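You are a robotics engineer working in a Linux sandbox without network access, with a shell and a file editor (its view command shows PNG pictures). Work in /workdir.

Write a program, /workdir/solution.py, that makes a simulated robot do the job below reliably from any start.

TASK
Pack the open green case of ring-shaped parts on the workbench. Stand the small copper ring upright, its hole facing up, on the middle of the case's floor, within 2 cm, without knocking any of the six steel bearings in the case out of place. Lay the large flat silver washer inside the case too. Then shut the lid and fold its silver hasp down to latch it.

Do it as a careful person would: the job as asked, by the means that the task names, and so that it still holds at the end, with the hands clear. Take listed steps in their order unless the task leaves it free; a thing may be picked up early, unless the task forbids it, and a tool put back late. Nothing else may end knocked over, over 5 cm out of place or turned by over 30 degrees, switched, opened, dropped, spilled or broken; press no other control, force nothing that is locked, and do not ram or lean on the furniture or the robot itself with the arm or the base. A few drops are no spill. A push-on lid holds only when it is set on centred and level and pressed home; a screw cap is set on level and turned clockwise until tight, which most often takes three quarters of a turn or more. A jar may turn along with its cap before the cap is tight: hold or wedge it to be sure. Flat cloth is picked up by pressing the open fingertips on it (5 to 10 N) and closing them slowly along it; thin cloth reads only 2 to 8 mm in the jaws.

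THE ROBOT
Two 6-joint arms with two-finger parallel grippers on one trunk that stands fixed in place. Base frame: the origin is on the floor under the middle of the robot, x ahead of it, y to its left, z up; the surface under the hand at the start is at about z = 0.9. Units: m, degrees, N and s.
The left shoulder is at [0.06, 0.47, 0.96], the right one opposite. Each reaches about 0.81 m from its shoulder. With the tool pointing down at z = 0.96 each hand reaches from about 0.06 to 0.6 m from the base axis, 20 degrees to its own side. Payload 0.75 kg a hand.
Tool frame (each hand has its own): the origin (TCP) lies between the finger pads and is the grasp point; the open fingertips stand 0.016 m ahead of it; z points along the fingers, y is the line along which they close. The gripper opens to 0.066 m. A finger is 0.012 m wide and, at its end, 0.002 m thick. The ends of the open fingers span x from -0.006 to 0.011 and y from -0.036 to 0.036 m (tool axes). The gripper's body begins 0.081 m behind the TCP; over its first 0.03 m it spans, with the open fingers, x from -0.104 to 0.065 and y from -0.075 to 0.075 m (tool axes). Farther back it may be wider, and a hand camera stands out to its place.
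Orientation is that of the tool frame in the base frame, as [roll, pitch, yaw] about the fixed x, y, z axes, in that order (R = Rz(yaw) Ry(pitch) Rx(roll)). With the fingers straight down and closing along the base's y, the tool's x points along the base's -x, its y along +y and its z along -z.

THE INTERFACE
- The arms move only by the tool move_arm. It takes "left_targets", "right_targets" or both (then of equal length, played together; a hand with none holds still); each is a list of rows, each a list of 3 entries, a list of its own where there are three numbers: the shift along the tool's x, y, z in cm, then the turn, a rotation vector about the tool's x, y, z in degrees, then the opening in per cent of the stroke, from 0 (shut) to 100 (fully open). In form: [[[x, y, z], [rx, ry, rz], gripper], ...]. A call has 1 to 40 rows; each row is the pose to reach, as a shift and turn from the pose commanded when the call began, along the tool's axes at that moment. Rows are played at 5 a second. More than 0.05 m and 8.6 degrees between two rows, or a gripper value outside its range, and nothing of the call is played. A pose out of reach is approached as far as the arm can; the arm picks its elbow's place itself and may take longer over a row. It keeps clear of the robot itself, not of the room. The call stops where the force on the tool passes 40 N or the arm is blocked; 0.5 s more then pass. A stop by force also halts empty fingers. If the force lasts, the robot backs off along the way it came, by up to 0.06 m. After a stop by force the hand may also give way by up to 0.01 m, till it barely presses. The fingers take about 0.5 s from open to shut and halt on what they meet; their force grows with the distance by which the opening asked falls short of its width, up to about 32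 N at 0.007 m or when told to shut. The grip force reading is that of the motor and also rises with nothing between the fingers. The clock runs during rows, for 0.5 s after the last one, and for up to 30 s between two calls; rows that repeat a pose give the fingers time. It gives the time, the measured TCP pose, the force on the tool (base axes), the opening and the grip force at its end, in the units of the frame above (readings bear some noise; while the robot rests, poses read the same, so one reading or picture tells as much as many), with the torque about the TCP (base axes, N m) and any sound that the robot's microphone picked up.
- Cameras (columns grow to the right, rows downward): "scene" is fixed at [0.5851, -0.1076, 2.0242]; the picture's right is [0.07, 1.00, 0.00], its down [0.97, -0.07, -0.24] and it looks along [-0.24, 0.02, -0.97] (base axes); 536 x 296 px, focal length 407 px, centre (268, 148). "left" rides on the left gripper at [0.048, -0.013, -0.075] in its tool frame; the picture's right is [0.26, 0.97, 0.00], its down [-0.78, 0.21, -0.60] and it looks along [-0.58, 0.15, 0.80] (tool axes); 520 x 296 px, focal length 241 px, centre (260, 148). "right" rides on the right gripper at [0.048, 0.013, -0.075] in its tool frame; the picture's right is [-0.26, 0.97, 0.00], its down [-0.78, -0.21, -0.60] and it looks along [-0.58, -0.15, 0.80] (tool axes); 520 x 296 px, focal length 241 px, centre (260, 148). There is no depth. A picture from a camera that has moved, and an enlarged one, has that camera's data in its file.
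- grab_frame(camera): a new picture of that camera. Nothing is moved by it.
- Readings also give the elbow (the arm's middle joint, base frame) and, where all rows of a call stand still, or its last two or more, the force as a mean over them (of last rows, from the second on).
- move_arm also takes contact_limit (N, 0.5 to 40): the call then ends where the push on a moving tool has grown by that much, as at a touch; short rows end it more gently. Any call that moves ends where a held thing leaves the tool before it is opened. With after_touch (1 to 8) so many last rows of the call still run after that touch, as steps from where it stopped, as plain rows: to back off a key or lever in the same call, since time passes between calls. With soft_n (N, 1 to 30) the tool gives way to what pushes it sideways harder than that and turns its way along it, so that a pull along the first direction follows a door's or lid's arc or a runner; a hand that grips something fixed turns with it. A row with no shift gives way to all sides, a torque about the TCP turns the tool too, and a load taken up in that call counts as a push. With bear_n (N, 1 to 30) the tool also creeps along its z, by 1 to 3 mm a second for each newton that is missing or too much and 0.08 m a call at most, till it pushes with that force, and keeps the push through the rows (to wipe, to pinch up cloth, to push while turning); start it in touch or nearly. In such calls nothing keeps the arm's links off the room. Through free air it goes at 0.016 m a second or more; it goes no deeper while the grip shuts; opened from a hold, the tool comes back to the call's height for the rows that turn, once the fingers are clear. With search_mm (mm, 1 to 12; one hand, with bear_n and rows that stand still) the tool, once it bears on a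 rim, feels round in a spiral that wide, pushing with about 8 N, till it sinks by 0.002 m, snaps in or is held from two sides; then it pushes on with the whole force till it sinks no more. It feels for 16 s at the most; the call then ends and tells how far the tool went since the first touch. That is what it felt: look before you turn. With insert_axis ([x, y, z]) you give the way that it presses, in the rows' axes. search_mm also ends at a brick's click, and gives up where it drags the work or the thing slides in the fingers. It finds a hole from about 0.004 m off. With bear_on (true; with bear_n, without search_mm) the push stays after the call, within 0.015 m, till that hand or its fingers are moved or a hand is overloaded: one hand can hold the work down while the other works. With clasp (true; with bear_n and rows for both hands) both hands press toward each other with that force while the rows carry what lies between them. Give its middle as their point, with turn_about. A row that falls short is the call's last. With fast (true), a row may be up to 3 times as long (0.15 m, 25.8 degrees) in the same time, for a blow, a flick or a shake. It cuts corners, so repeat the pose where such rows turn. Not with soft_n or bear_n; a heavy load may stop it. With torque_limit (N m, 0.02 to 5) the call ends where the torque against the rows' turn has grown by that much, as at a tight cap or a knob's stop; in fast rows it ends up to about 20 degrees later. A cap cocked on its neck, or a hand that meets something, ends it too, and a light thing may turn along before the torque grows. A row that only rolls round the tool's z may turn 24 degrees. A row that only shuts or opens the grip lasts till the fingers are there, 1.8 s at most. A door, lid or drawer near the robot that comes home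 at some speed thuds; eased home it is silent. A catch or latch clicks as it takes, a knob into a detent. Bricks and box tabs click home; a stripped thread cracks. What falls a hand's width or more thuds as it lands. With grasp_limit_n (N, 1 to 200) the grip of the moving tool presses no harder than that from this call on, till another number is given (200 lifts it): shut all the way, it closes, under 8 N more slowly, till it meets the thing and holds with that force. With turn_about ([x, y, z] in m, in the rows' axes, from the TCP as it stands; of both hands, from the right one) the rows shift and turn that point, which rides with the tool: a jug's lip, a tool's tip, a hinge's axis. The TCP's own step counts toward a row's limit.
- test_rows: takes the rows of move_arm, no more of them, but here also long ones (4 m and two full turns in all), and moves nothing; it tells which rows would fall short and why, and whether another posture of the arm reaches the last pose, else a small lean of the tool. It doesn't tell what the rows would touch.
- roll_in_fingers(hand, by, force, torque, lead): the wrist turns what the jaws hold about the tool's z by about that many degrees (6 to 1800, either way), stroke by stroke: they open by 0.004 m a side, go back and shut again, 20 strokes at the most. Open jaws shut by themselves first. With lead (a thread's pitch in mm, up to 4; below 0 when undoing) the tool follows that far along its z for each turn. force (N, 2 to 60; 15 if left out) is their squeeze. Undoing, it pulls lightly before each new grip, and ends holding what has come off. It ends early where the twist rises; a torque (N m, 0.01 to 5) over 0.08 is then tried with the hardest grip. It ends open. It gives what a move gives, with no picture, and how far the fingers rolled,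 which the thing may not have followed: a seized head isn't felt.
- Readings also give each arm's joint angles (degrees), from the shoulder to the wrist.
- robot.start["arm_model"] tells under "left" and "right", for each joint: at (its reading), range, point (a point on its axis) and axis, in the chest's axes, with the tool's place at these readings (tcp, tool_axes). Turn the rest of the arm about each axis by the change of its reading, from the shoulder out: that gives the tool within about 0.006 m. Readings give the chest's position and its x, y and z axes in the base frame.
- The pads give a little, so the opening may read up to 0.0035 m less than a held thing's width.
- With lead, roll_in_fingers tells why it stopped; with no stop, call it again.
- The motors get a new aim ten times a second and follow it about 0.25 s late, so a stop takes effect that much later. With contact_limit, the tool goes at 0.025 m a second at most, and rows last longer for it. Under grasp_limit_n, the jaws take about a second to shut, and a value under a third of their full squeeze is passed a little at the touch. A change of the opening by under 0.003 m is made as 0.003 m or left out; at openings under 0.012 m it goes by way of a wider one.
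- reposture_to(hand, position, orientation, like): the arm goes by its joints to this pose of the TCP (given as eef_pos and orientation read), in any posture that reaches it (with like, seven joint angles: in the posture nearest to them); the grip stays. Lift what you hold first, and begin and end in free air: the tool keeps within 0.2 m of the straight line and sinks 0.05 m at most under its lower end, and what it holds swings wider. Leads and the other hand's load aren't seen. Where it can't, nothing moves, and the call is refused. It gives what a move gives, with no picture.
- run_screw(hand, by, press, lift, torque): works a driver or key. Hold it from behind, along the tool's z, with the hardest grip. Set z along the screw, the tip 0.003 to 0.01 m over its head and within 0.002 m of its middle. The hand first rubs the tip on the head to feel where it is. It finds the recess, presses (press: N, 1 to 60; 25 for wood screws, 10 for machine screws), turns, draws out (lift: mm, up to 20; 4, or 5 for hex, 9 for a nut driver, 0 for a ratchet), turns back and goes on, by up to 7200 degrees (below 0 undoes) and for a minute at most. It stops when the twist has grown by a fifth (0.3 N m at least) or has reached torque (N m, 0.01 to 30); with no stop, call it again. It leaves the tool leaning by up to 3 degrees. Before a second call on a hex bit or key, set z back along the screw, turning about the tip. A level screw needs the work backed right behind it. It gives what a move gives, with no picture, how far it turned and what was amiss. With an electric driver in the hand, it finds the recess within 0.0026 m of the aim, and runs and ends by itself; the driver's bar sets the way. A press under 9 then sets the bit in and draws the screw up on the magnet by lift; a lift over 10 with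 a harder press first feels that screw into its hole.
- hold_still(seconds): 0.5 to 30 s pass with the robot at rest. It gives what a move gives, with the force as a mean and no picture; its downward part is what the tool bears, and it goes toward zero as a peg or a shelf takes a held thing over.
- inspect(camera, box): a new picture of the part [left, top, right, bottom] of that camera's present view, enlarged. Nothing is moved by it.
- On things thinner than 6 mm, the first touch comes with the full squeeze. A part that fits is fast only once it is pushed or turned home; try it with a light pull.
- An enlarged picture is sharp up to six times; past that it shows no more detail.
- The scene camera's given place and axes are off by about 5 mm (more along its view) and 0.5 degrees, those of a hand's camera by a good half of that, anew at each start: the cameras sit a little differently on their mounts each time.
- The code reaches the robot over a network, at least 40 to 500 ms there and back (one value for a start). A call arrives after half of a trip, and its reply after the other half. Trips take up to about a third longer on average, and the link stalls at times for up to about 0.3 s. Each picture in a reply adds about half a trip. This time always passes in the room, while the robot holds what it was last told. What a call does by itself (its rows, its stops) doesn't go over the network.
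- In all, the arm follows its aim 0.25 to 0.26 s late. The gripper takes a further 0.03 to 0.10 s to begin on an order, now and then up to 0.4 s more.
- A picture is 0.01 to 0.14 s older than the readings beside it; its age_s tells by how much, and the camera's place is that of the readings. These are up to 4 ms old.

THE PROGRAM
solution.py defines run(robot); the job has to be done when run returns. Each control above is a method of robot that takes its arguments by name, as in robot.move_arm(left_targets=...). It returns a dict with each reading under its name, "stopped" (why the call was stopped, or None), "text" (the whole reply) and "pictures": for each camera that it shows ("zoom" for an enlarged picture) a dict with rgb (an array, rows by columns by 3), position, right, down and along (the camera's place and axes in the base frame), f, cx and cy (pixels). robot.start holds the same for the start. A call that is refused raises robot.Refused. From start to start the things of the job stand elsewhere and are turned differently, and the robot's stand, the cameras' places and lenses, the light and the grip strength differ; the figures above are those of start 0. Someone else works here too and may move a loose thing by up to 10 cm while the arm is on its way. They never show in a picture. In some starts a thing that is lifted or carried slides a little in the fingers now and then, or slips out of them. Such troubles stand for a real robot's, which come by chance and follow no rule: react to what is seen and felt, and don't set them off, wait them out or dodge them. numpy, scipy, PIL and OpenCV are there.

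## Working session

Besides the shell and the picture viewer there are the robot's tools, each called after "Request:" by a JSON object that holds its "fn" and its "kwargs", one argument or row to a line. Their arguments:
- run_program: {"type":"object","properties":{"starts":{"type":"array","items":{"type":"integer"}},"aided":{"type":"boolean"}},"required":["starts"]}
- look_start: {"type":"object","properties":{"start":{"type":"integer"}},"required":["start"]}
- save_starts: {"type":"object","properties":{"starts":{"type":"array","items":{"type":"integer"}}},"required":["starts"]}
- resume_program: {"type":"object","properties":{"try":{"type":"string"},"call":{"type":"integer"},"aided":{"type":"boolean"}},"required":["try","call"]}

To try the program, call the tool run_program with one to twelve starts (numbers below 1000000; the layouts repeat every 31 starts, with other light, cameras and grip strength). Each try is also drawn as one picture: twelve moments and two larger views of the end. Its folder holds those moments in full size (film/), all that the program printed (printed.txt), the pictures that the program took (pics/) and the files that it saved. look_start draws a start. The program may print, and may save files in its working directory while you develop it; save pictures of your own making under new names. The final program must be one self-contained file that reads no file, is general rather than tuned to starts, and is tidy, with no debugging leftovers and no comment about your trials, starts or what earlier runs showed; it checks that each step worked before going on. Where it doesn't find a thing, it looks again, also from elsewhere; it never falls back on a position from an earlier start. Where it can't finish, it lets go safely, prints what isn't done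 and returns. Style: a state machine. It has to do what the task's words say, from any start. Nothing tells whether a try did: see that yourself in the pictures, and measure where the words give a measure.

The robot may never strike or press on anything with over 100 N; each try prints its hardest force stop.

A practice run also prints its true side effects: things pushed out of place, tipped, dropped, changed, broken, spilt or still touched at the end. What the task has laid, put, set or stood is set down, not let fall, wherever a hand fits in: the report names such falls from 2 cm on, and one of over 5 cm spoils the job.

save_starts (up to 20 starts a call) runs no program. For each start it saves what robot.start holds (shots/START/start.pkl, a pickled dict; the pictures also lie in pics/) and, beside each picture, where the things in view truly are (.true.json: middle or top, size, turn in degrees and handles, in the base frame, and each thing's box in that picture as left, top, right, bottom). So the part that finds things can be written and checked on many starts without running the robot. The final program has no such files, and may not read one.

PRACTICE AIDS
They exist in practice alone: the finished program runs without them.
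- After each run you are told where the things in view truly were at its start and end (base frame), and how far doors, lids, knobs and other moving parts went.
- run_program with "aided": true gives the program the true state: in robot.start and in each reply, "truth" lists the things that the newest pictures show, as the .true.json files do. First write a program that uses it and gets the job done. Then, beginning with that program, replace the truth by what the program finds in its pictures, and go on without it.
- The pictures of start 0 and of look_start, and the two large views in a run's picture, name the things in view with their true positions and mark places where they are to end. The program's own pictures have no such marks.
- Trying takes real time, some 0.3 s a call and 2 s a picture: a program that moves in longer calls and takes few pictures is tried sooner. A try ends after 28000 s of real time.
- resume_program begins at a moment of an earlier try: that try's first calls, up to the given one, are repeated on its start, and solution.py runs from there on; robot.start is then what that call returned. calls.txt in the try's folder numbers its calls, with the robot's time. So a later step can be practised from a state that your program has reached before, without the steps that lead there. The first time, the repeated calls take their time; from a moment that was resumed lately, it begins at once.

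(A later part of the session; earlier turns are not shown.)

```bash
cd /workdir && cat src/e2_job.py
```

```text
# ---------------------------------------------------------------- the job

class GiveUp(Exception):
    """The job cannot be finished."""


class Job:
    """State machine. Each state looks whether its goal holds, works on it if not, and names the next state."""
    STEPS = {"survey": "survey the bench", "place_ring": "stand the ring in the case",
             "place_washer": "lay the washer in the case", "shut_lid": "shut the lid", "latch": "latch the hasp"}
    TRIES = {"survey": 2, "place_ring": 12, "place_washer": 10, "shut_lid": 8, "latch": 4}

    def __init__(self, robot):
        self.robot, self.bench = robot, BenchMap()
        self.left, self.right = self.arms = [Arm(robot, side, self.bench) for side in ("left", "right")]
        self.eye = View.of(robot.start["pictures"]["scene"])
        self.case = self.case_seen = self.back = self.clutter = None
        self.bearings, self.bearings_in_view, self.misses = [], 0, []
        self.parts, self.laid = {}, set()
        self.tries = dict.fromkeys(self.TRIES, 0)

    def run(self):
        state = "survey"
        try:
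            while state is not None:
                self.tries[state] += 1
                if self.tries[state] > self.TRIES[state]:
                    raise GiveUp("it did not work in several tries")
                try:
                    state = getattr(self, state)()
                except self.robot.Refused:
                    self.let_go()
        except GiveUp as reason:
            self.let_go()
            steps = list(self.STEPS.values())
            print(f"Not done ({reason}): " + ", ".join(steps[steps.index(self.STEPS[state]):]))
        else:
            print("Done: the ring and the washer are in the case, the lid is shut and the hasp is latched.")

    # ------------------------------------------------------------ states

    def survey(self):
        for arm in self.arms:
            self.park(arm)
        tiles = list(self.tiles())
        for view, hidden in tiles:
            self.bench.add(view, hidden)
        self.bench.finish()
        self.clutter = find_clutter(self.bench)
        self.locate_case()
        self.back = self.case.middle[0] + CASE_X + 0.015
        for kind in (RING, WASHER):
            self.note(kind, self.likeliest(kind, tiles))
        for arm in self.arms:
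            self.align(arm)
        self.locate_bearings()
        return "place_ring"

    def place_ring(self):
        ring = self.locate(RING)
        goal = self.case.world([0, 0, FLOOR_Z])
        if ring.lying is None and apart(ring.foot, goal) < 0.012 and self.is_laid(RING, "place_ring"):
            return "place_washer"
        self.transfer(RING, goal)
        return "place_ring"

    def place_washer(self):
        washer = self.locate(WASHER)
        if not (self.case.holds(washer.foot) and self.is_laid(WASHER, "place_washer")):
            self.transfer(WASHER, self.washer_spot())
            return "place_washer"
        ring = self.locate(RING)
        if ring.lying is not None or apart(ring.foot, self.case.middle) > 0.015:
            return "place_ring"
        unseen = self.bearings_in_view - self.bearings_in_place()
        if unseen > 0:
            print(f"{unseen} of the bearings are no longer seen in their places.")
        return "shut_lid"

    def shut_lid(self):
        self.locate_case()
        if self.case.lid < 30 or self.bearings_in_place() < self.bearings_in_view / 2:
            return "latch"
        self.lower_lid(self.right)
        self.park(self.right)
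        return "shut_lid"

    def latch(self):
        self.locate_case(shut=True)
        latched = self.hold_lid(self.right) and self.fold_hasp(self.left)
        self.right.ease_off()
        self.let_go()
        return None if latched else "shut_lid"

    # ------------------------------------------------------------ looking

    def zoom(self, middle, times):
        """An enlarged picture of the scene camera, and what the arms hide of it."""
        size = np.array(self.eye.rgb.shape[1::-1])
        half = size / times / 2
        middle = np.clip(middle, half, size - half)
        frame = np.r_[middle - half, middle + half].round().astype(int).tolist()
        view = View.of(self.robot.inspect(camera="scene", box=frame)["pictures"]["zoom"])
        return view, view.cover(self.left.solids() + self.right.solids())

    def zoom_on(self, point, times):
        return self.zoom(self.eye.pixels(point), times)

    def tiles(self, times=2.75):
        """Overlapping enlarged pictures of all the bench that the scene camera shows."""
        size = np.array(self.eye.rgb.shape[1::-1])
        places = self.bench.grid[::10, ::10]
        wanted = self.eye.pixels(places[on_bench(places, 0.06)])
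        for step in np.ndindex(3, 3):
            middle = size / times / 2 + np.array(step) * (size - size / times) / 2
            if np.all(np.abs(wanted - middle) < size / 6, 1).sum() > 5:
                yield self.zoom(middle, times)

    def hand_views(self, near):
        """Pictures of the bench and into the case through the hands, first from nearest to that point."""
        for arm in sorted(self.arms, key=lambda arm: apart(arm.shoulder, near)):
            side = np.sign(arm.shoulder[1])
            places = [(x, side * y, lean) for x, lean in ((0.29, 0), (0.38, 15)) for y in (0.39, 0.22)] + [(0.29, 0, 5)]
            if self.case is not None:
                places.append((self.case.middle[0] - 0.07, self.case.middle[1] + 0.05 * side, 15))
            for x, y, lean in sorted(places, key=lambda place: apart(np.array(place), near)):
                arm.grip = STROKE
                if arm.move((np.array([x, y, BENCH_Z + 0.17]), tool_axes(0, lean))):
                    yield self.hand_look(arm)
            self.park(arm)

    @staticmethod
    def hand_look(arm):
        view = arm.look()
        return view, ~arm.unhidden(view)

    def locate_case(self, shut=False):
        """Find the case anew: near where it was, in the whole scene, else through the hands."""
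        if self.case is not None and self.refit_case(shut):
            return
        self.case_seen = None
        whole = View.of(self.robot.grab_frame(camera="scene")["pictures"]["scene"])
        case = find_case(whole, whole.cover(self.left.solids() + self.right.solids()), shut)
        if case is not None:
            self.case = case
            self.refit_case(shut)
            return
        views = self.hand_views(np.zeros(3))
        self.case = next(filter(None, (find_case(view, hidden, shut) for view, hidden in views)), None)
        self.let_go()
        if self.case is None:
            raise GiveUp("the case was not found")

    def refit_case(self, shut=False):
        """Measure the case closely, near where it was. True if it is there."""
        point = self.case.world([0.02, 0, BENCH_Z + 0.06])
        view, hidden = self.zoom_on(point, 1.8)
        case = find_case(view, hidden, shut)
        if case is not None:
            self.case, self.case_seen = case, (point, grow(is_green(view.rgb) | hidden, 5))
        return case is not None

    def case_has_moved(self):
        """True if green shows where there was none when the case was last measured."""
        if self.case_seen is None:
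            return False
        point, before = self.case_seen
        view, hidden = self.zoom_on(point, 1.8)
        return without_specks(is_green(view.rgb) & ~before & ~hidden, 3).sum() > 100

    def sightings(self, kind, view, hidden, near=None):
        """The parts of that kind in the picture; with near, only those close to that part."""
        if kind is RING:
            found = find_rings(view, hidden, self.case)
        elif near is None:
            found = find_washers(view, hidden, self.case, self.case.middle + BENCH_Z * UP, BENCH_Z, 0.7)
        else:
            found = find_washers(view, hidden, self.case, near.foot, near.foot[2], 0.03)
        return [part for part in found if near is None or apart(part.foot, near.foot) < 0.025]

    def misses_at(self, part):
        """Headings with which a hand has failed to take something at the part's place."""
        return [heading for foot, heading in self.misses if apart(part.foot, foot) < 0.012]

    def likeliest(self, kind, views):
        found = [part for view, hidden in views for part in self.sightings(kind, view, hidden)]
        for part in sorted(found, key=lambda part: (len(self.misses_at(part)), -part.clarity)):
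            confirmed = self.confirm(kind, part)
            if confirmed is not None:
                return confirmed
        return None

    def confirm(self, kind, part):
        """The part as the closest picture of the scene camera shows it, or None."""
        if not self.eye.shows(part.foot):
            return None
        return next(iter(self.sightings(kind, *self.zoom_on(part.foot, 6), near=part)), None)

    def note(self, kind, part):
        self.parts.pop(kind, None)
        if part is not None:
            self.parts[kind] = part

    def locate(self, kind):
        """Find the case and the part anew: where it was, all over the scene, else through the hands."""
        self.locate_case()
        last = self.parts.get(kind)
        part = None if last is None or self.misses_at(last) else self.confirm(kind, last)
        part = part or self.likeliest(kind, self.tiles())
        if part is None or len(self.misses_at(part)) == 3:
            near = last.foot if last is not None else self.right.shoulder if kind is RING else self.left.shoulder
            found = (seen for view in self.hand_views(near) for seen in self.sightings(kind, *view))
            part = next((seen for seen in found if not self.misses_at(seen)), part)
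            self.let_go()
        if part is None:
            raise GiveUp(f"the {kind.name} was not found")
        self.note(kind, part)
        return part

    def is_laid(self, kind, state):
        """A part that slipped into the case is taken up again and set down, as long as tries are left."""
        return kind in self.laid or self.tries[state] >= self.TRIES[state] - 2

    def locate_bearings(self):
        """Find all the bearings; the hands look for those that the scene camera does not show."""
        self.bearings = self.see_bearings()[:BEARING_COUNT]
        self.bearings_in_view = len(self.bearings)
        views = self.hand_views(self.case.middle)
        while len(self.bearings) < BEARING_COUNT and (view := next(views, None)):
            self.bearings += [bearing for bearing in find_bearings(*view, self.case)
                              if all(apart(bearing, known) > 2 * BEARING_R for known in self.bearings)]
        self.let_go()

    def see_bearings(self):
        return find_bearings(*self.zoom_on(self.case.world([0, 0, FLOOR_Z]), 3), self.case)

    def bearings_in_place(self):
        now = self.see_bearings()
        return sum(any(apart(was, bearing) < 0.008 for bearing in now) for was in self.bearings)

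    # ------------------------------------------------------------ moving about

    def travel(self, arm, pose):
        """Rise, and go to the pose by the lane in front of the open lid. A stop is tried again once."""
        lane = np.inf if self.case is None else self.case.middle[0] - 0.05
        for _ in range(2):
            gripping = arm.is_gripping
            high = overhead(arm.pose)
            way = [(np.r_[lane, p[1:]], R) for p, R in (high, pose) if p[0] > lane] + [pose]
            if high[0][2] - arm.pose[0][2] < 0.01 or arm.move(high, step=0.015):
                arm.anchor()
                if arm.move(*way, step=0.03):
                    return True
            if gripping and not arm.is_gripping:
                break
        return False

    def park(self, arm):
        if np.linalg.norm(arm.pose[0] - arm.rest[0]) > 0.05:
            self.travel(arm, arm.rest)

    def let_go(self):
        """Put whatever is held back where it was taken, and take both hands out of the way."""
        for arm in self.arms:
            try:
                if arm.is_gripping:
                    self.travel(arm, overhead(arm.taken_at))
                    arm.move(raised(arm.taken_at, -PRESS), step=0.008)
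                    arm.set_grip(arm.opening + 0.01)
                self.park(arm)
            except self.robot.Refused:
                print(f"The {arm.side} arm could not be taken back.")

    def align(self, arm):
        """Look at the bench beside the case till the hand knows its true pose."""
        for aside in (0.22, 0.32, 0.12):
            p = np.array([0.3, self.case.middle[1] + np.sign(arm.shoulder[1]) * aside, BENCH_Z + 0.11])
            if self.travel(arm, (p, tool_axes(arm.bearing_of(p) / 2, 5))):
                arm.look()
            if arm.placed_at is not None:
                break
        self.park(arm)

    # ------------------------------------------------------------ the ring and the washer

    def bits(self, kind):
        """The small things that the hand must not touch while it moves a part of that kind."""
        bits = [(self.case.world(bearing), BEARING_R, FLOOR_Z + BEARING_H) for bearing in self.bearings]
        return bits + [(part.foot, other.radius, part.foot[2] + other.height)
                       for other, part in self.parts.items() if other is not kind]

    def washer_spot(self):
        """The roomiest place on the case's long middle line, on the left arm's side if that is as good."""
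        spots = self.case.world(level_grid((-0.004, -0.08), (5, 81), FLOOR_Z, 0.002).reshape(-1, 3))
        room = np.min([apart(spots, middle) - radius for middle, radius, _ in self.bits(WASHER)], 0)
        return spots[np.argmax(room - 0.05 * apart(spots, self.left.shoulder))]

    def transfer(self, kind, goal):
        """Move the part to the goal, or as far toward it as one arm can."""
        part = self.parts[kind]
        plan = Planner(self.arms, self.case, self.back, self.clutter, self.bits(kind), kind, part,
                       self.misses_at(part)).plan(goal)
        if plan is None:
            raise GiveUp(f"no hand gets at the {kind.name}")
        if not self.take(kind, part, plan):
            self.misses.append((part.foot, plan.take[0]))
        else:
            self.laid.discard(kind)
            if self.carry(kind, plan) and self.set_down(kind, part, plan):
                self.laid.add(kind)
                self.note(kind, Part(plan.goal))
        self.let_go()

    def take(self, kind, part, plan):
        """Come down on the part, looking on the way whether it is still there. True if the jaws hold it."""
        arm, pose = plan.arm, kind.grasp(part.foot, *plan.take)
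        arm.grip = kind.opening
        if not self.travel(arm, overhead(pose)):
            return False
        arm.look()
        for height in kind.hovers:
            if not arm.move(raised(pose, height), step=0.015):
                return False
            seen = self.sightings(kind, *self.hand_look(arm), near=part)
            if seen and apart(seen[0].foot, part.foot) < 0.008:
                pose = kind.grasp(seen[0].foot, *plan.take)
            elif seen or height == kind.hovers[0] and not self.misses_at(part):
                return False
        if not (arm.settle(*raised(pose, kind.hovers[-1]))
                and arm.move(raised(pose, 0 if kind.gap else -PRESS), step=0.004)):
            return False
        arm.set_grip(0.0)
        arm.taken_at, held = arm.pose, kind.is_held(arm)
        if not held:
            arm.set_grip(kind.opening)
        return held

    def carry(self, kind, plan):
        """Bring the part over its goal; a goal in the case follows the case. True if the part is still held."""
        arm, inside = plan.arm, self.case.holds(plan.goal)
        local = self.case.local([plan.gate, plan.goal])
        for _ in range(3):
            if not self.travel(arm, overhead(kind.grasp(plan.gate, *plan.leave))):
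                return False
            if not (inside and self.case_has_moved()):
                arm.look()
                return arm.move(overhead(kind.grasp(plan.goal, *plan.leave))) and kind.is_held(arm)
            self.park(arm)
            self.refit_case()
            plan.gate, plan.goal = self.case.world(local)
        return False

    def set_down(self, kind, part, plan):
        """Lower the part till it bears on the ground, and let go. True if it was held till then."""
        arm = plan.arm
        grip_height = arm.taken_at[0][2] - kind.grasp(part.foot, *plan.take)[0][2]
        pose = raised(kind.grasp(plan.goal, *plan.leave), grip_height)
        if not (arm.move(raised(pose, 0.014), step=0.012) and arm.settle(*raised(pose, 0.014), 0.003, 2)):
            return False
        arm.move(raised(pose, -PRESS), step=0.004)
        if arm.pose[0][2] > pose[0][2] + 0.012:
            return False
        held = kind.is_held(arm)
        arm.set_grip(2 * kind.radius + 0.008)
        return held

    # ------------------------------------------------------------ the lid and the hasp

    def astride(self, angle, slant, depth=0.028):
        """Pose with the lid's right edge between the jaws; they tip from slant to a wedge as the lid comes down."""
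        hinge, axes = self.case.lid_frame(angle)
        outward, across, top = axes.T
        tip, sway = (np.radians(np.interp(angle, (15, 70, 110), ends)) for ends in ((28, 0, -slant), (20, 5, 0)))
        R = pointing(np.cos(tip) * across - np.sin(tip) * top - np.tan(sway) * outward, -outward)
        return hinge + axes @ [0.135, -CASE_Y, LID_T / 2] - R @ (TIP - [0, 0, depth]), R

    def lower_lid(self, arm):
        """Guide the lid down between loose jaws, and draw the lower finger out over the rim."""
        loose, start = 0.042, self.case.lid
        slant = next((s for s in range(12, 40, 2) if arm.stretch(*self.astride(110, s)) < WRIST_REACH), 40)
        end = next(a for a in range(10, 45) if self.astride(a, slant)[0][2]
                   - tips_below(self.astride(a, slant)[1], loose) > BENCH_Z + CASE_H + 0.007)
        arm.grip = STROKE
        p, R = self.astride(start, slant, -0.04)
        if not (arm.move((p + self.case.axes @ [-0.06, -0.03, 0.02], R), step=0.03) and arm.move((p, R))):
            return
        if self.case_has_moved() or not arm.settle(p, R, 0.003, 2):
            return
        if arm.move(self.astride(start, slant), step=0.015):
            arm.grip = loose
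            arm.move(*[self.astride(a, slant) for a in np.linspace(start, end, 25)[1:]], step=0.015)
        p, R = arm.pose
        arm.move((p + self.case.axes @ [0, -0.05, 0.004], R), step=0.005)
        arm.move((p + self.case.axes @ [0, -0.08, 0.06], R))

    def hold_lid(self, arm):
        """Press the lid home with shut fingers and keep the case from sliding. True if the lid is down."""
        spot = self.case.world([0, -0.06, BENCH_Z + CASE_H + LID_T])
        heading = turn("z", arm.bearing_of(spot) + 10)[:, 0]
        for lean in np.radians(range(25, 56, 3)):
            R = pointing(np.sin(lean) * heading - np.cos(lean) * UP, self.case.axes[:, 0])
            pose = (np.r_[(spot - R @ TIP)[:2], spot[2] + tips_below(R, 0)], R)
            if arm.stretch(*raised(pose, 0.03)) < WRIST_REACH - 0.015:
                break
        arm.grip = 0.0
        if not arm.move(raised(pose, 0.06), step=0.03) or self.case_has_moved():
            return False
        arm.move(raised(pose, -0.004), step=0.008)
        arm.bear_down(18)
        return abs(arm.pose[0][2] - pose[0][2]) < 0.008

    def at_hasp(self, angle, off):
        """Pose with the shut fingertips that far off the hasp's plate, when that stands at the angle."""
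        ahead, left = self.case.axes.T[:2]
        R = pointing(0.4 * ahead - 0.2 * left - 0.9 * UP, ahead)
        edge = TIP + [np.interp(angle, (0, HASP_OPEN), (-0.004, 0.002)), 0, TIP_SKIN]
        return self.case.world(HASP_PIVOT + turn("y", angle) @ [-off, 0, -0.0205]) - R @ edge, R

    def sees_hasp_down(self, arm):
        arm.grip = STROKE
        viewpoint = self.case.world(HASP_PIVOT + [-0.075, 0.045, 0.035])
        arm.move((viewpoint, turn("z", -20) @ self.at_hasp(0, 0)[1]), step=0.03)
        angle = find_hasp(*self.hand_look(arm), self.case)
        return angle is not None and angle < 4

    def fold_hasp(self, arm):
        """Stroke the hasp down along its arc with shut fingertips, and press it home. True if it is seen down."""
        if self.sees_hasp_down(arm):
            return True
        arm.grip = 0.0
        above = self.at_hasp(HASP_OPEN, 0.015)
        if not (arm.move(raised(above, 0.02), above) and arm.settle(*self.at_hasp(HASP_OPEN, 0.012), 0.002, 2)):
            return False
        home, R = self.at_hasp(0, 0)
        ahead, stiff = self.case.axes[:, 0], np.cross(UP, home - arm.shoulder)
        overshoot = (0.016 + 0.004 * self.tries["latch"]) * stiff / (stiff @ ahead)
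        arm.move(*[self.at_hasp(a, 0.002) for a in range(HASP_OPEN, -1, -16)], (home + overshoot, R), step=0.003)
        self.case.middle += ahead * max(0, (arm.pose[0] - home) @ ahead)
        arm.move(self.at_hasp(0, 0.008), self.at_hasp(0, 0.04), step=0.008)
        return self.sees_hasp_down(arm)


def run(robot):
    Job(robot).run()
```

```bash
cd /workdir && cat src/c1_case.py src/c2_find.py
```

```text
# ---------------------------------------------------------------- finding things

class Case:
    """The case: its middle, its yaw and the lid's angle (degrees). Its own x points to the hinge."""

    def __init__(self, x, y, yaw, lid=0.0):
        self.middle, self.yaw, self.lid = np.array([x, y, 0.0]), yaw, lid
        self.axes = turn("z", yaw)

    def world(self, points):
        return self.middle + np.asarray(points, float) @ self.axes.T

    def local(self, points):
        return (np.asarray(points, float) - self.middle) @ self.axes

    def lid_frame(self, angle):
        """Hinge point and axes: from the hinge to the free edge, along the hinge, out of the lid's top."""
        a = np.radians(angle)
        axes = np.array([[-np.cos(a), 0, np.sin(a)], [0, 1, 0], [np.sin(a), 0, np.cos(a)]])
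        return self.world([CASE_X, 0, BENCH_Z + CASE_H]), self.axes @ axes

    def solids(self):
        hinge, axes = self.lid_frame(self.lid)
        return [self.world(box((-CASE_X, CASE_X), (-CASE_Y, CASE_Y), (BENCH_Z, BENCH_Z + CASE_H))),
                hinge + box((0, 2 * CASE_X), (-CASE_Y, CASE_Y), (0, LID_T)) @ axes.T]

    def hasp_solids(self, angle):
        parts = (box((-0.001, 0.001), (-0.011, 0.011), (-HASP_LENGTH, 0)),
                 box((-0.011, 0), (-0.009, 0.009), (-HASP_LENGTH, 0.002 - HASP_LENGTH)))
        return [self.world(HASP_PIVOT + part @ turn("y", angle).T) for part in parts]

    def holds(self, points, margin=0.0):
        return np.all(np.abs(self.local(points)[..., :2]) + CASE_WALL + margin < [CASE_X, CASE_Y], -1)

    def ground(self, point):
        return FLOOR_Z if self.holds(point) else BENCH_Z


def find_case(view, hidden, shut=False):
    """Fit the case's outline to the largest green patch; None if it does not fit."""
    green = ~without_specks(~is_green(view.rgb), 3)
    count, labels, stats, centres = cv2.connectedComponentsWithStats(green.astype(np.uint8))
    if count < 2:
        return None
    largest = 1 + np.argmax(stats[1:, cv2.CC_STAT_AREA])
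    patch = labels == largest
    pixels = outline_of(enlarge(patch.astype(np.float32), 2) > 0.5, 2)
    pixels = pixels[~hidden[tuple(pixels.round().astype(int).T[::-1])]]
    x, y, _ = view.on_level(centres[largest], BENCH_Z + CASE_H)
    if shut:
        pixels = pixels[view.on_level(pixels, BENCH_Z + CASE_H)[:, 0] < x + 0.7 * CASE_X]
    if len(pixels) < 100:
        return None
    pixels = pixels[::len(pixels) // 300 + 1]
    per_mm = 0.001 * view.f / np.linalg.norm(view.pos - [x, y, BENCH_Z])
    best, best_score = None, 0.0
    for lid in [0] if shut else [110, 60, 10]:
        for yaw in (0, -30, 30):
            count = 3 if shut else 4
            fit, miss = fit_outline(view, pixels, lambda p: Case(*p).solids(), (x - 0.0003 * lid, y, yaw, lid)[:count],
                                    np.array([0.01, 0.01, 4, 5])[:count], per_mm * np.array([15, 4, 1.5]))
            case = Case(*fit)
            model = view.cover(case.solids()) & ~hidden
            filled = (model & patch).sum() / max((model | patch & ~hidden).sum(), 1)
            score = np.mean(miss < 1 + 2 * per_mm)
            if score > best_score and filled > 0.6 and -15 < case.lid < 125 and abs(case.yaw) < 50:
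                best, best_score = case, score
            if best_score > 0.85:
                return best
    return best if best_score > 0.55 else None


class Part:
    """The ring or the washer: the place under its middle and, for a ring that lies, its axis' heading."""

    def __init__(self, foot, lying=None, clarity=0.0):
        self.foot, self.lying, self.clarity = np.array(foot, float), lying, clarity


def on_bench(points, back_margin=0.0):
    return np.all((points[..., :2] > WORK_AREA[0]) & (points[..., :2] < np.subtract(WORK_AREA[1], (back_margin, 0))), -1)


def spokes(count=24):
    angles = np.arange(count) * 2 * np.pi / count
    return np.stack([np.cos(angles), np.sin(angles)], 1)


def shifted(image, cells):
    return np.roll(image, -np.round(cells).astype(int), (0, 1))


def tube(middle, axes, radius, length):
    """A cylinder along the last of the axes."""
    rim = radius * spokes(16) @ axes[:, :2].T
    return np.vstack([middle + rim + end * length / 2 * axes[:, 2] for end in (-1, 1)])


def ring_solid(part):
    if part.lying is None:
        return tube(part.foot + UP * RING_H / 2, np.eye(3), RING_R, RING_H)
    return tube(part.foot + UP * RING_R, turn("z", part.lying) @ turn("y", 90), RING_R, RING_H)


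def standing_ring(view, light, foot):
    """The ring near foot whose bright rim and dark hole face up, or None."""
    cell, half = 0.0005, 50
    above = view.on_level(view.pixels(foot + UP * RING_H / 2), foot[2] + RING_H / 2)
    grid = level_grid(above - half * cell, (2 * half + 1,) * 2, foot[2] + RING_H, cell)
    top = view.sample(light, grid)
    step = [shifted(top, u * 0.89 * RING_R / cell) - shifted(top, u * 0.64 * RING_R / cell) for u in spokes()]
    score = (np.percentile(step, 15, axis=0) + np.mean(step, 0))[25:-25, 25:-25] / 2
    i, j = np.unravel_index(np.argmax(score), score.shape)
    return Part(grid[i + 25, j + 25] - UP * RING_H, clarity=score[i, j]) if score[i, j] > 0.3 else None


def lying_ring(view, light, patch, ground):
    """The ring on its side that fills the patch, or None. Its axis runs along the streaks of light on it."""
    hull = cv2.convexHull(np.argwhere(patch)[:, ::-1].astype(np.int32))
    filled = cv2.fillConvexPoly(np.zeros(patch.shape, np.uint8), hull, 1) > 0
    middle = view.on_level(np.argwhere(filled).mean(0)[::-1], ground + RING_R)
    along, around = np.meshgrid(np.linspace(-0.3, 0.3, 7) * RING_H, np.linspace(-0.9, 0.9, 13))
    best, best_score = None, 0.0
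    for heading in range(0, 180, 5):
        axis = turn("z", heading)[:, 0]
        across = unit(np.cross(axis, view.pos - middle))
        barrel = np.stack([along, RING_R * np.sin(around), RING_R * np.cos(around)], -1)
        shade = view.sample(light, middle + barrel @ np.stack([axis, across, np.cross(across, axis)]))
        ring = Part(middle - UP * RING_R, heading)
        model = view.cover([ring_solid(ring)])
        overlap = (model & filled).sum() / (model | filled).sum()
        score = overlap - 0.5 * shade.std(1).mean() / (shade.std() + 0.03)
        if overlap > 0.6 and score > best_score:
            best, best_score = ring, score
    return best


def find_rings(view, hidden, case):
    """All copper patches of the ring's size and shape."""
    light, red, yellow = tones(cv2.GaussianBlur(view.rgb, (0, 0), 0.6))
    wood = ~hidden & (red > 0) & (yellow > 0.05)
    redder = red - (np.median(red[wood]) if wood.mean() > 0.1 else 0.15)
    copper = (redder > 0.2) & (yellow < 1.6 * red) & ~hidden
    per_mm = 0.001 * view.f / (view.pos[2] - BENCH_Z)
    count, labels, stats, centres = cv2.connectedComponentsWithStats(grow(copper, 3 + 2 * int(per_mm)).astype(np.uint8))
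    rings = []
    for label in range(1, count):
        foot = view.on_level(centres[label], BENCH_Z + RING_H / 2)
        foot = view.on_level(centres[label], case.ground(foot) + RING_H / 2) - UP * RING_H / 2
        width = 2 * RING_R * view.f / np.linalg.norm(view.pos - foot)
        if not (on_bench(foot, 0.06) and 8 < width and 0.6 * width < stats[label, 2:4].max() < 2 * width + 3):
            continue
        patch = copper & (labels == label)
        ring = standing_ring(view, light, foot)
        if ring is None or np.mean(grow(view.cover([ring_solid(ring)]), 3 + int(width / 8))[patch]) < 0.85:
            whole = not grow(patch, 5)[hidden].any() and view.shows(foot, 0.6 * width)
            ring = lying_ring(view, light, patch, foot[2]) if whole and redder[patch].max() > 0.35 else None
        if ring is not None:
            rings.append(ring)
    return rings


class Edges:
    """The edges of light and colour on a level grid of millimetres."""

    def __init__(self, view, grid, valid):
        light, self.red, yellow = (view.sample(tone, grid) for tone in tones(cv2.GaussianBlur(view.rgb, (0, 0), 0.7)))
        di, dj = np.gradient(np.stack([light, 2.5 * self.red, 1.5 * yellow], -1), axis=(0, 1))
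        weight = ~grow(~valid, 3)
        self.even, self.mixed, self.total = (cv2.GaussianBlur(t.sum(-1) * weight, (0, 0), 0.8)
                                             for t in (di * di - dj * dj, 2 * di * dj, di * di + dj * dj))

    def circle(self, radius):
        """For each spoke, the strength of the edge that runs round every cell at that radius."""
        radial = [shifted((c * c - s * s) * self.even + 2 * c * s * self.mixed, 1000 * radius * np.array([c, s]))
                  for c, s in spokes()]
        return np.sqrt(np.maximum(radial, 0))


def in_sight(view, hidden, grid):
    return view.shows(grid) & (view.sample(hidden.astype(np.float32), grid) < 0.01)


def find_washers(view, hidden, case, around, level, radius):
    """Plain grey discs of the washer's size with a hole, within radius of around; the clearest first."""
    half = int(1000 * radius) + 20
    grid = level_grid(around - half / 1000, (2 * half + 1,) * 2, level + WASHER_H)
    valid = in_sight(view, hidden, grid) & on_bench(grid)
    if valid.sum() < 1000:
        return []
    (i0, j0), (i1, j1) = np.argwhere(valid).min(0), np.argwhere(valid).max(0) + 1
    grid, valid = grid[i0:i1, j0:j1], valid[i0:i1, j0:j1]
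    edges = Edges(view, grid, valid)
    rim = np.sort(edges.circle(0.98 * WASHER_R), 0)[4:12].mean(0)
    face = np.sqrt(np.median([shifted(edges.total, 600 * WASHER_R * u) for u in spokes(12)], 0))
    score = rim / (face + 0.006) * valid
    washers = []
    for _ in range(4):
        i, j = np.unravel_index(np.argmax(score), score.shape)
        if score[i, j] < 1.2:
            break
        distance = apart(grid, grid[i, j])
        holed = np.sqrt(edges.total[distance < 0.005].mean()) > 1.8 * (face[i, j] + 0.006)
        if holed and abs(np.median(edges.red[valid & (distance < WASHER_R - 0.003)])) < 0.22:
            top = view.on_level(view.pixels(grid[i, j]), case.ground(grid[i, j]) + WASHER_H)
            washers.append(Part(top - UP * WASHER_H, clarity=score[i, j]))
        score[distance < 2 * WASHER_R] = 0
    return washers


def find_bearings(view, hidden, case):
    """Middles of the nested circles of a bearing's size on the case's floor, in the case's own axes."""
    local = level_grid((-CASE_X, -CASE_Y), (int(2000 * CASE_X), int(2000 * CASE_Y)), FLOOR_Z + BEARING_H)
    grid = case.world(local)
    over_wall = case.holds(view.on_level(view.pixels(grid), BENCH_Z + CASE_H))
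    edges = Edges(view, grid, in_sight(view, hidden, grid) & case.holds(grid) & over_wall)
    rings = np.mean([edges.circle(share * BEARING_R) for share in (0.4, 0.6, 0.8, 1.0)], 0)
    score = np.sort(rings, 0)[2:10].mean(0) * case.holds(grid, 0.7 * BEARING_R)
    least, bearings = max(0.05, 0.25 * score.max()), []
    while score.max() > least:
        bearings.append(local[np.unravel_index(np.argmax(score), score.shape)])
        score[apart(local, bearings[-1]) < 2 * BEARING_R] = 0
    return bearings


def find_hasp(view, hidden, case):
    """The hasp's angle, from its outline on the shut case's green wall; None if that does not fit."""
    other = without_specks(enlarge((~is_green(view.rgb)).astype(np.float32), 2) > 0.5, 13)
    pixels = outline_of(other & (enlarge(view.cover(case.solids()).astype(np.float32), 2) > 0.5), 2)
    reach = grow(view.cover([np.vstack(case.hasp_solids(0) + case.hasp_solids(HASP_OPEN))]), 17) & ~hidden
    pixels = pixels[reach[tuple(pixels.round().astype(int).T[::-1])]][::2]
    if len(pixels) < 50:
        return None
    sideways = view.axes[:, :2]
    fits = [fit_outline(view, pixels, lambda p: [solid + sideways @ p[1:] for solid in case.hasp_solids(p[0])],
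                        (angle, 0, 0), np.array([5, 0.002, 0.002]), (4, 1)) for angle in (0, 40, HASP_OPEN)]
    fit, miss = min(fits, key=lambda fit: np.minimum(fit[1], 3).mean())
    return fit[0] if np.mean(miss < 1.5) > 0.7 and np.linalg.norm(fit[1:]) < 0.012 else None


def find_clutter(bench):
    """Cells of the map that are neither wood nor the green case."""
    light, red, yellow = tones(cv2.GaussianBlur(bench.rgb, (0, 0), 1.2))
    known = bench.seen & on_bench(bench.grid) & ~grow(is_green(bench.rgb), 9)
    if not known.any():
        return known
    light, red, yellow = (tone - np.median(tone[known]) for tone in (light, red, yellow))
    odd = known & ((np.abs(red) > 0.17) | (yellow > 0.3) | (yellow < -0.2) & (light < -0.5))
    _, labels, stats, _ = cv2.connectedComponentsWithStats(grow(odd, 5).astype(np.uint8))
    return odd & (stats[:, 2:4].max(1) > 22)[labels]
```

```bash
cd /workdir && cat src/d_arm.py src/e1_plan.py
```

```text
# ---------------------------------------------------------------- arms

def finger_solids(opening, length):
    """The last length of both fingers (tool axes)."""
    solids = []
    for side in (-1, 1):
        parts = []
        for back, thick in ((0.0, 0.002), (min(length, 0.03), 0.002 + 0.56 * min(length, 0.03)),
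                            (length, 0.002 + min(0.56 * length, 0.03))):
            half = TIP_HALF + 0.175 * back
            parts.append(box((TIP[0] - half, TIP[0] + half), side * (opening / 2 + np.array([0, thick])),
                             (TIP[2] - back,)))
        solids.append(np.concatenate(parts))
    return solids


def hand_solids(p, R, opening):
    """Fingers, their rail, the bracket, the camera and the motor."""
    parts = finger_solids(opening, 0.06) + [
        box((-0.02, 0.025), np.array([-1, 1]) * (opening / 2 + 0.038), (-0.081, -0.044)),
        box((-0.03, 0.036), (-0.075, 0.075), (-0.11, -0.081)),
        box((-0.118, -0.03), (-0.024, 0.024), (-0.15, -0.085)),
        box((0.036, 0.065), (-0.035, 0.035), (-0.1, -0.063)),
        box((-0.035, 0.035), (-0.035, 0.035), (-0.23, -0.11))]
    return [p + part @ R.T for part in parts]


class Chain:
    """Kinematics of one arm."""

    def __init__(self, model, chest):
        self.used = [i for i, axis in enumerate(model["axis"]) if np.any(axis)]
        self.zero = np.radians(model["at"])[self.used]
        self.limits = np.radians(model["range"])[self.used]
        self.axes = np.array([unit(np.array(model["axis"][i])) for i in self.used])
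        self.points = np.array(model["point"])[self.used] + chest
        self.tcp = np.array(model["tcp"]) + chest
        self.tool = Rot.from_matrix(np.transpose(model["tool_axes"])).as_matrix()

    def forward(self, q):
        """TCP, tool axes, the joints' points and the Jacobian."""
        R, t, axes, points = np.eye(3), np.zeros(3), [], []
        for axis, point, Q in zip(self.axes, self.points, rotmat(self.axes * (q - self.zero)[:, None])):
            axes.append(R @ axis)
            points.append(R @ point + t)
            t, R = t + R @ (point - Q @ point), R @ Q
        tcp, axes, points = R @ self.tcp + t, np.array(axes), np.array(points)
        return tcp, R @ self.tool, points, np.vstack([np.cross(axes, tcp - points).T, axes.T])

    def inverse(self, p, R, q):
        for _ in range(12):
            tcp, axes, _, J = self.forward(q)
            miss = np.r_[p - tcp, rotvec(R @ axes.T)]
            if np.abs(miss).max() < 2e-5:
                break
            q = q + np.clip(np.linalg.solve(J.T @ J + 2e-5 * np.eye(6), J.T @ miss), -0.4, 0.4)
        return q, J

    def posture(self, p, R):
        """Joint angles for a pose, with the elbow up and the wrist bent forward."""
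        wrist = p - WRIST_BACK * R[:, 2] - self.points[1]
        swing = np.arctan2(wrist[1], wrist[0]) * self.axes[0][2]
        q = np.array([swing, 0.3, 1.4, 0.0, 1.2, 0.0])
        q[5] = rotvec(R @ self.forward(q)[1].T) @ self.forward(q)[3][3:, 5]
        for _ in range(3):
            q, _ = self.inverse(p, R, q)
        if q[4] < 0:
            q = q + [0, 0, 0, np.pi, -2 * q[4], np.pi]
        return (q + np.pi) % (2 * np.pi) - np.pi

    def allows(self, p, R):
        q = self.posture(p, R)
        within = np.all((q > self.limits[:, 0] + 0.1) & (q < self.limits[:, 1] - 0.1))
        return within and q[4] > 0.25 and np.linalg.norm(self.forward(q)[0] - p) < 0.002


class Offset:
    """Shift and turn from a hand's reading to its true pose on the map.

    It is put down to an offset in each joint and to the map's own shift and turn, fitted to all looks so far.
    """
    SPREAD = np.r_[np.radians([0.2, 0.4, 0.7, 1.8, 1.5, 1.8]), 0.02, 0.02, 0.003, 0.01]
    NOISE = np.repeat([0.001, 0.004], 3)

    def __init__(self, chain):
        self.chain = chain
        self.weight, self.evidence = np.diag(self.SPREAD ** -2.0), np.zeros(10)
        self.causes, self.unexplained = np.zeros(10), np.zeros(6)

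    def effects(self, q):
        tcp, _, _, J = self.chain.forward(q)
        return np.c_[J, np.eye(6, 3), np.r_[np.cross(UP, tcp), UP]]

    def at(self, q):
        offset = self.effects(q) @ self.causes + self.unexplained
        return offset[:3], rotmat(offset[3:])

    def learn(self, q, shift, twist):
        offset, effects = np.r_[shift, rotvec(twist)], self.effects(q)
        self.weight += effects.T / self.NOISE ** 2 @ effects
        self.evidence += effects.T / self.NOISE ** 2 @ offset
        self.causes = np.linalg.solve(self.weight, self.evidence)
        self.unexplained = offset - effects @ self.causes


class Arm:
    """One arm, driven by true poses in the frame of the bench map."""

    def __init__(self, robot, side, bench):
        self.robot, self.side, self.bench = robot, side, bench
        self.chain = Chain(robot.start["arm_model"][side], np.array(robot.start["chest position"]))
        self.shoulder, self.offset, self.placed_at = self.chain.points[1], Offset(self.chain), None
        self.take_in(robot.start)
        self.aim, self.adrift = self.read, False
        self.rest = (self.shoulder + [0.15, 0, 0.2], tool_axes(0, 0))
        self.grip, self.taken_at = self.opening, None
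        self.way, self.trim = np.zeros(6), np.zeros(6)
        given = View.of(robot.start["pictures"][side])
        p, R = self.read
        self.mount = (R.T @ (given.pos - p), R.T @ given.axes)
        self.mount_known = False
        self.calibrate_mount(given)

    def take_in(self, reply):
        side = self.side
        self.read = (np.array(reply[side + "_eef_pos"], float), turn("xyz", reply[side + "_orientation"]))
        self.joints = np.radians(reply[side + "_joint angles"])[self.chain.used]
        self.shift, self.twist = self.offset.at(self.joints)
        self.opening = reply[side + "_opening"]

    @property
    def pose(self):
        return self.read[0] + self.shift, self.twist @ self.read[1]

    @property
    def is_gripping(self):
        return self.grip == 0 and self.opening > 0.006

    def solids(self):
        joints = self.chain.forward(self.joints)[2] + self.shift
        cube = box(*[(-0.045, 0.045)] * 3)
        return hand_solids(*self.pose, self.opening) + [np.vstack([a + cube, b + cube]) for a, b in zip(joints, joints[1:])]

    def stretch(self, p, R):
        """Distance from the shoulder to the wrist."""
        return np.linalg.norm(p - self.shift - WRIST_BACK * R[:, 2] - self.shoulder)

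    def bearing_of(self, point):
        return np.degrees(np.arctan2(*(point - self.shoulder)[1::-1]))

    def calibrate_mount(self, view):
        """Find the camera's true place on the hand from the outline of the fingertips."""
        view = view.placed(*self.mount)
        tips = finger_solids(self.opening, 0.012)
        near = grow(view.cover(tips), 41)
        red = view.rgb[..., 0]
        level = 0.5 * (np.percentile(red[near], 8) + np.percentile(red[near], 70))
        pixels = outline_of(enlarge(red, 3) < level, 3)
        pixels = pixels[near[tuple(pixels.round().astype(int).T[::-1])]][::2]
        if len(pixels) < 50:
            return
        fingers = finger_solids(self.opening, 0.03)
        offset, miss = fit_outline(view, pixels, lambda x: [f - x for f in fingers], np.zeros(3), 0.001, (6, 2, 0.7))
        if np.mean(miss < 1.0) > 0.6 and np.linalg.norm(offset) < 0.013:
            self.mount, self.mount_known = (self.mount[0] + offset, self.mount[1]), True

    def hand_view(self, view):
        p, R = self.pose
        return view.placed(p + R @ self.mount[0], R @ self.mount[1])

    def unhidden(self, view):
        """Pixels of the hand's camera that the fingers leave free."""
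        bulk = [box((-0.02, 0.03), side * (self.opening / 2 + np.array([0, 0.04])), (-0.06, -0.04)) for side in (-1, 1)]
        return ~grow(view.placed(*self.mount).cover(finger_solids(self.opening, 0.06) + bulk), 9)

    def look(self):
        """Take a picture and correct the hand's pose by it, if it shows enough of the bench."""
        view = View.of(self.robot.grab_frame(camera=self.side)["pictures"][self.side])
        if not self.mount_known and self.opening > 0.03:
            self.calibrate_mount(view)
        free = self.unhidden(view) & ~grow(is_green(view.rgb), 7)
        moved = np.inf if self.placed_at is None else (
            np.linalg.norm(self.read[0] - self.placed_at[0])
            + 0.2 * np.linalg.norm(rotvec(self.read[1] @ self.placed_at[1].T)))
        doubt = np.minimum([0.016, 0.08], np.array([0.001, 0.004]) + moved * np.array([0.025, 0.1]))
        fix = self.bench.register(self.hand_view(view), free, self.pose[0], doubt)
        if fix is not None:
            self.shift, self.twist, self.placed_at = self.shift + fix[:3], rotmat(fix[3:]) @ self.twist, self.read
            self.offset.learn(self.joints, self.shift, self.twist)
        return self.hand_view(view)

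    def lead(self, reach):
        """Joint angles by which the command runs ahead, against the joints' friction."""
        lead = 0.15 * self.way
        lead[1] = -4.1 * reach if self.way[1] < 0 else -0.1
        lead[2] = -0.5 if self.way[2] < 0 else 0.2
        return np.radians(lead) + self.trim

    def commands(self, poses, step):
        """Commanded poses, one a row, that take the hand through the true poses.

        The TCP goes straight; over a wide turn the tool turns as even motions of the joints would turn it.
        """
        p0, R0 = self.read
        q, _ = self.chain.inverse(p0, R0, self.joints)
        result = []
        for p, R in poses:
            wide = np.linalg.norm(rotvec(R0.T @ R)) > 0.5
            q0, q1 = q, self.chain.posture(p - self.shift, R)
            shift, twist = self.offset.at(q1)
            p, R = p - shift, twist.T @ R
            swing = rotvec(R0.T @ R)
            angle = max(np.linalg.norm(swing), wide * np.abs(q1 - q0).max())
            count = int(max(np.linalg.norm(p - p0) / step, angle / min(4 * step, 0.125))) + 1
            for t in np.arange(1, count + 1) / count:
                pt = p0 + t * (p - p0)
                Rt = self.chain.forward(q0 + t * (q1 - q0))[1] if wide and t < 1 else R0 @ rotmat(t * swing)
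                wrist = pt - WRIST_BACK * Rt[:, 2] - self.shoulder
                pt = pt - unit(wrist) * max(0, np.linalg.norm(wrist) - WRIST_REACH - 0.005)
                last, (q, J) = q, self.chain.inverse(pt, Rt, q)
                self.way = np.where(np.abs(q - last) > 0.001, np.sign(q - last), self.way)
                ahead = J @ self.lead(np.linalg.norm((pt - self.shoulder)[:2]))
                result.append((pt + ahead[:3], rotmat(ahead[3:]) @ Rt))
            p0, R0 = p, R
        return result

    def play(self, commands, **options):
        """Send commanded poses as rows. False if the call was cut short."""
        rows, (p0, R0) = [], self.aim
        for p, R in commands:
            swing = rotvec(R0.T @ R)
            count = int(max(np.linalg.norm(p - p0) / 0.045, np.linalg.norm(swing) / 0.14)) + 1
            rows += [(p0 + t * (p - p0), R0 @ rotmat(t * swing)) for t in np.arange(1, count + 1) / count]
            p0, R0 = p, R
        percent = float(np.clip(100 * self.grip / STROKE, 0, 100))
        for first in range(0, len(rows), 40):
            part, (p0, R0) = rows[first:first + 40], self.aim
            targets = [[(R0.T @ (p - p0) * 100).tolist(), np.degrees(rotvec(R0.T @ R)).tolist(), percent]
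                       for p, R in part]
            reply = self.robot.move_arm(**{self.side + "_targets": targets}, **options)
            self.take_in(reply)
            self.aim = part[-1]
            if reply["stopped"] or "out of reach" in reply["text"]:
                self.aim, self.way, self.trim, self.adrift = self.read, np.zeros(6), np.zeros(6), True
                return False
        return True

    def move(self, *poses, step=0.025, **options):
        commands = self.commands(poses, step)
        return self.play(commands + commands[-1:], **options)

    def bear_down(self, newtons):
        """Press straight down, and keep pressing till the hand is moved."""
        self.adrift = True
        return self.play([self.aim] * 8, bear_n=newtons, bear_on=True, insert_axis=(-self.aim[1].T @ UP).tolist())

    def ease_off(self):
        """Lift the hand from a press, whose command may have crept 0.08 m into the work."""
        self.move((self.pose[0] + 0.11 * UP, self.pose[1]), step=0.012)

    def anchor(self):
        """In free air, make the commanded pose known again after a stop or a press has shifted it."""
        if self.adrift:
            p, R = self.read
            angles = Rot.from_matrix(R).as_euler("xyz", degrees=True)
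            self.take_in(self.robot.reposture_to(hand=self.side, position=p.tolist(), orientation=angles.tolist()))
            self.aim, self.way, self.trim, self.adrift = (p, R), np.zeros(6), np.zeros(6), False

    def settle(self, p, R, within=0.002, tries=3):
        """Work off what the soft joints leave between the hand and the pose, in free air."""
        for _ in range(tries):
            here, axes = self.pose
            miss = np.r_[p - here, rotvec(R @ axes.T)]
            if np.linalg.norm(miss * [1, 1, 0.3, 0.1, 0.1, 0.1]) < within:
                break
            J = self.chain.forward(self.joints)[3]
            change = np.linalg.solve(J.T @ J + 2e-5 * np.eye(6), J.T @ miss)
            gain = np.where(change * self.way < 0, 0.4, 0.9)
            self.trim = np.clip(self.trim + gain * change, -0.025, 0.025)
            if not self.move((p, R)):
                return False
        return True

    def set_grip(self, opening, **options):
        self.grip = opening
        return self.play([self.aim] * 2, **options)


# ---------------------------------------------------------------- planning

@dataclass(frozen=True)
class Kind:
    """A kind of part: its size, the jaws' opening round it, the fingertips' height over its foot (at
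    zero they press), and the heights over that from which the hand looks at it."""
    name: str
    radius: float
    height: float
    opening: float
    gap: float
    hovers: tuple

    def is_held(self, arm):
        return -0.008 < arm.opening - 2 * self.radius < 0.003

    def grasp(self, foot, heading, lean):
        """Pose of the hand whose fingers close on such a part."""
        R = tool_axes(heading, lean)
        if self.gap > 0:
            pinch = TIP - [0, 0, 0.005]
        else:
            pinch = TIP + [0.7 * TIP_HALF * np.clip(lean / 15, -1, 1), 0, 0]
        p = foot - R @ pinch
        p[2] = foot[2] + self.gap + tips_below(R, 0)
        return p, R


RING = Kind("ring", RING_R, RING_H, 0.038, 0.002, (0.026,))
WASHER = Kind("washer", WASHER_R, WASHER_H, 0.052, 0.0, (0.035, 0.012))


def tips_below(R, opening):
    """How far the lowest corner of the fingertips lies under the TCP."""
    return TIP_SKIN - min((finger @ R.T)[:, 2].min() for finger in finger_solids(opening, 0.03))


def raised(pose, height):
    return pose[0] + height * UP, pose[1]


def overhead(pose):
    """The pose at the height at which the fingers and their load clear the case's walls."""
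    return raised(pose, max(0, CARRY_Z - pose[0][2]))


def hand_cloud(opening):
    """Points all over the hand (tool axes)."""
    cloud = []
    for solid in hand_solids(np.zeros(3), np.eye(3), opening):
        spacing = 0.006 if solid[:, 2].max() > 0 else 0.016
        a, b = solid[np.array(np.triu_indices(len(solid), 1))]
        points = (a + np.linspace(0, 1, 13)[:, None, None] * (b - a)).reshape(-1, 3)
        cloud += [solid, points[np.unique((points / spacing).round(), axis=0, return_index=True)[1]]]
    return np.vstack(cloud)


def off_prism(across, along):
    """Signed distance from a prism, given those from its sides and from its ends."""
    return np.hypot(np.maximum(across, 0), np.maximum(along, 0)) + np.minimum(np.maximum(across, along), 0)


def off_rectangle(points, half):
    return off_prism(*(np.abs(points[:, :2]) - half).T)


def crowding(distances, wanted):
    """Cost of coming nearer than wanted, steep where things would touch."""
    nearest = distances.min()
    return 4 * max(0, 1 - nearest / wanted) ** 2 + 5000 * max(0, 0.003 - nearest)


@dataclass
class Plan:
    """How an arm takes a part and brings it by the gate to the goal; take and leave are heading and lean."""
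    cost: float
    arm: Arm
    take: tuple
    leave: tuple
    goal: np.ndarray
    gate: np.ndarray = None


class Planner:
    """Chooses arm, heading and lean so that the hand keeps clear of the case and of what stands about."""
    LEANS = (-25, -15, 0, 10, 18, 25, 30, 35)
    HEADINGS = range(0, 360, 15)
    CLUTTER_H = 0.03

    def __init__(self, arms, case, back, clutter, bits, kind, part, failed):
        """From back on the bench may be full of tools. bits are the small things as (middle, radius, top);
        failed are the headings with which the part was missed before."""
        self.arms, self.case, self.back, self.bits = arms, case, back, bits
        self.kind, self.part, self.failed = kind, part, failed
        grid = level_grid(BenchMap.CORNER, BenchMap.SHAPE, BENCH_Z)
        free = ~clutter | (apart(grid, part.foot) < kind.radius + 0.01) | case.holds(grid)
        self.room = cv2.distanceTransform(free.astype(np.uint8), cv2.DIST_L2, 3) / 1000
        self.clouds = {"take": hand_cloud(kind.opening), "leave": hand_cloud(2 * kind.radius + 0.008)}

    def off_walls(self, points):
        local = self.case.local(points)
        half = np.array([CASE_X, CASE_Y])
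        across = np.maximum(off_rectangle(local, half), -off_rectangle(local, half - CASE_WALL))
        return off_prism(across, points[:, 2] - BENCH_Z - CASE_H)

    def off_lid(self, points):
        hinge, axes = self.case.lid_frame(self.case.lid)
        local = (points - hinge) @ axes - [CASE_X, 0, LID_T / 2]
        return off_prism(off_rectangle(local, (CASE_X, CASE_Y)), np.abs(local[:, 2]) - LID_T / 2)

    def off_small_things(self, points):
        cells = np.clip(((points[:, :2] - BenchMap.CORNER) * 1000).astype(int), 0, np.array(BenchMap.SHAPE) - 1)
        distances = [off_prism(self.room[tuple(cells.T)], points[:, 2] - BENCH_Z - self.CLUTTER_H)]
        distances += [off_prism(apart(points, middle) - radius, points[:, 2] - top) for middle, radius, top in self.bits]
        return np.min(distances, 0)

    def cost(self, arm, stage, foot, heading, lean):
        p, R = self.kind.grasp(foot, heading, lean)
        high = overhead((p, R))[0]
        stretch = arm.stretch(high, R)
        roll = abs((heading - arm.bearing_of(p - WRIST_BACK * R[:, 2]) + 180) % 360 - 180)
        if stretch > WRIST_REACH or stretch < 0.22 or roll > 160:
            return np.inf
        points = p + self.clouds[stage] @ R.T
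        body = points[self.clouds[stage][:, 2] < -0.04]
        way = np.vstack([points] + [body + high - p - [back, 0, 0] for back in (0, 0.03, 0.06)])
        beyond = np.maximum(points[:, 0] - self.back, 0) * np.minimum(points[:, 2] - BENCH_Z, 0.15)
        repeats = sum(stage == "take" and np.cos(np.radians(heading - other)) > 0.8 for other in self.failed)
        return (crowding(self.off_walls(points), 0.018) + crowding(self.off_lid(way), 0.025)
                + crowding(self.off_small_things(points[points[:, 2] < BENCH_Z + 0.06]), 0.018)
                + crowding(body[:, 2] - foot[2], 0.025) + 2500 * beyond.max()
                + (max(0, stretch - 0.54) / 0.04) ** 2 + (roll / 130) ** 2 + (lean / 35) ** 2 + 2 * repeats)

    def best(self, arm, stage, foot, lean, headings):
        """Cost and (heading, lean) of the best pose that the joints allow."""
        for cost, heading in sorted((self.cost(arm, stage, foot, heading, lean), heading) for heading in headings):
            if cost < np.inf and arm.chain.allows(*self.kind.grasp(foot, heading, lean)):
                return cost, (heading, lean)
        return np.inf, None

    def grips(self):
        """Headings and lean to take the part, lean to leave it, and a cost.

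        A ring that lies is tipped upright between the two leans, or else only brought into the open.
        """
        if self.part.lying is None:
            return [(self.HEADINGS, lean, lean, 0) for lean in self.LEANS]
        square = self.part.lying + np.arange(0, 360, 90)
        return ([(square[::2], lean, lean - np.sign(lean) * 66, 0) for lean in (-35, -28, 28, 35)]
                + [(square, lean, lean, 8) for lean in self.LEANS])

    def carry(self, goal):
        """The best way for one arm to move the part to the goal, or None."""
        plans = []
        for arm in self.arms:
            for headings, lean, final_lean, extra in self.grips():
                first, take = self.best(arm, "take", self.part.foot, lean, headings)
                if take is not None:
                    second, leave = self.best(arm, "leave", goal, final_lean, self.HEADINGS)
                    plans.append(Plan(first + second + extra, arm, take, leave, goal))
        return min((plan for plan in plans if plan.cost < np.inf), key=lambda plan: plan.cost, default=None)

    def open_spot(self):
        """A free place on the bench beside the case that both arms reach well, near the part."""
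        spots = level_grid((0.30, -0.3), (8, 31), BENCH_Z, 0.02).reshape(-1, 3)
        room = np.min([self.off_walls(spots), self.off_lid(spots + 0.1 * UP), self.off_small_things(spots)], 0)
        far = np.max([apart(spots, arm.shoulder) for arm in self.arms], 0)
        cost = 30 * np.maximum(0.065 - room, 0) + 10 * np.maximum(far - 0.56, 0) + apart(spots, self.part.foot)
        return spots[np.argmin(cost + 10 * self.case.holds(spots))]

    def gate(self, plan):
        """The place over the case's wall from which the part gets to its goal without passing over anything."""
        def cost(gate):
            way = np.linspace(gate, plan.goal, 20)
            room = min((apart(way, middle).min() - radius for middle, radius, _ in self.bits), default=1)
            stretch = plan.arm.stretch(*overhead(self.kind.grasp(gate, *plan.leave)))
            length = apart(self.part.foot, gate) + apart(gate, plan.goal)
            return length + 20 * max(0, 0.022 - room) + 50 * max(0, stretch - WRIST_REACH + 0.01)

        if self.case.holds(self.part.foot) or not self.case.holds(plan.goal):
            return plan.goal
        gates = [(0, -CASE_Y), (0, CASE_Y)] + [(-CASE_X, y) for y in np.linspace(-0.12, 0.12, 25)]
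        return min((self.case.world([x, y, FLOOR_Z]) for x, y in gates), key=cost)

    def plan(self, goal):
        """Straight to the goal if one arm does that well, else to a place where the other arm takes over."""
        plan = self.carry(goal) if self.part.lying is None else None
        spot = self.open_spot()
        if plan is None or plan.cost > 9 and apart(spot, self.part.foot) > 0.03:
            relay = self.carry(spot)
            if plan is None or relay is not None and relay.cost + 6 < plan.cost:
                plan = relay
        if plan is not None:
            plan.gate = self.gate(plan)
        return plan
```

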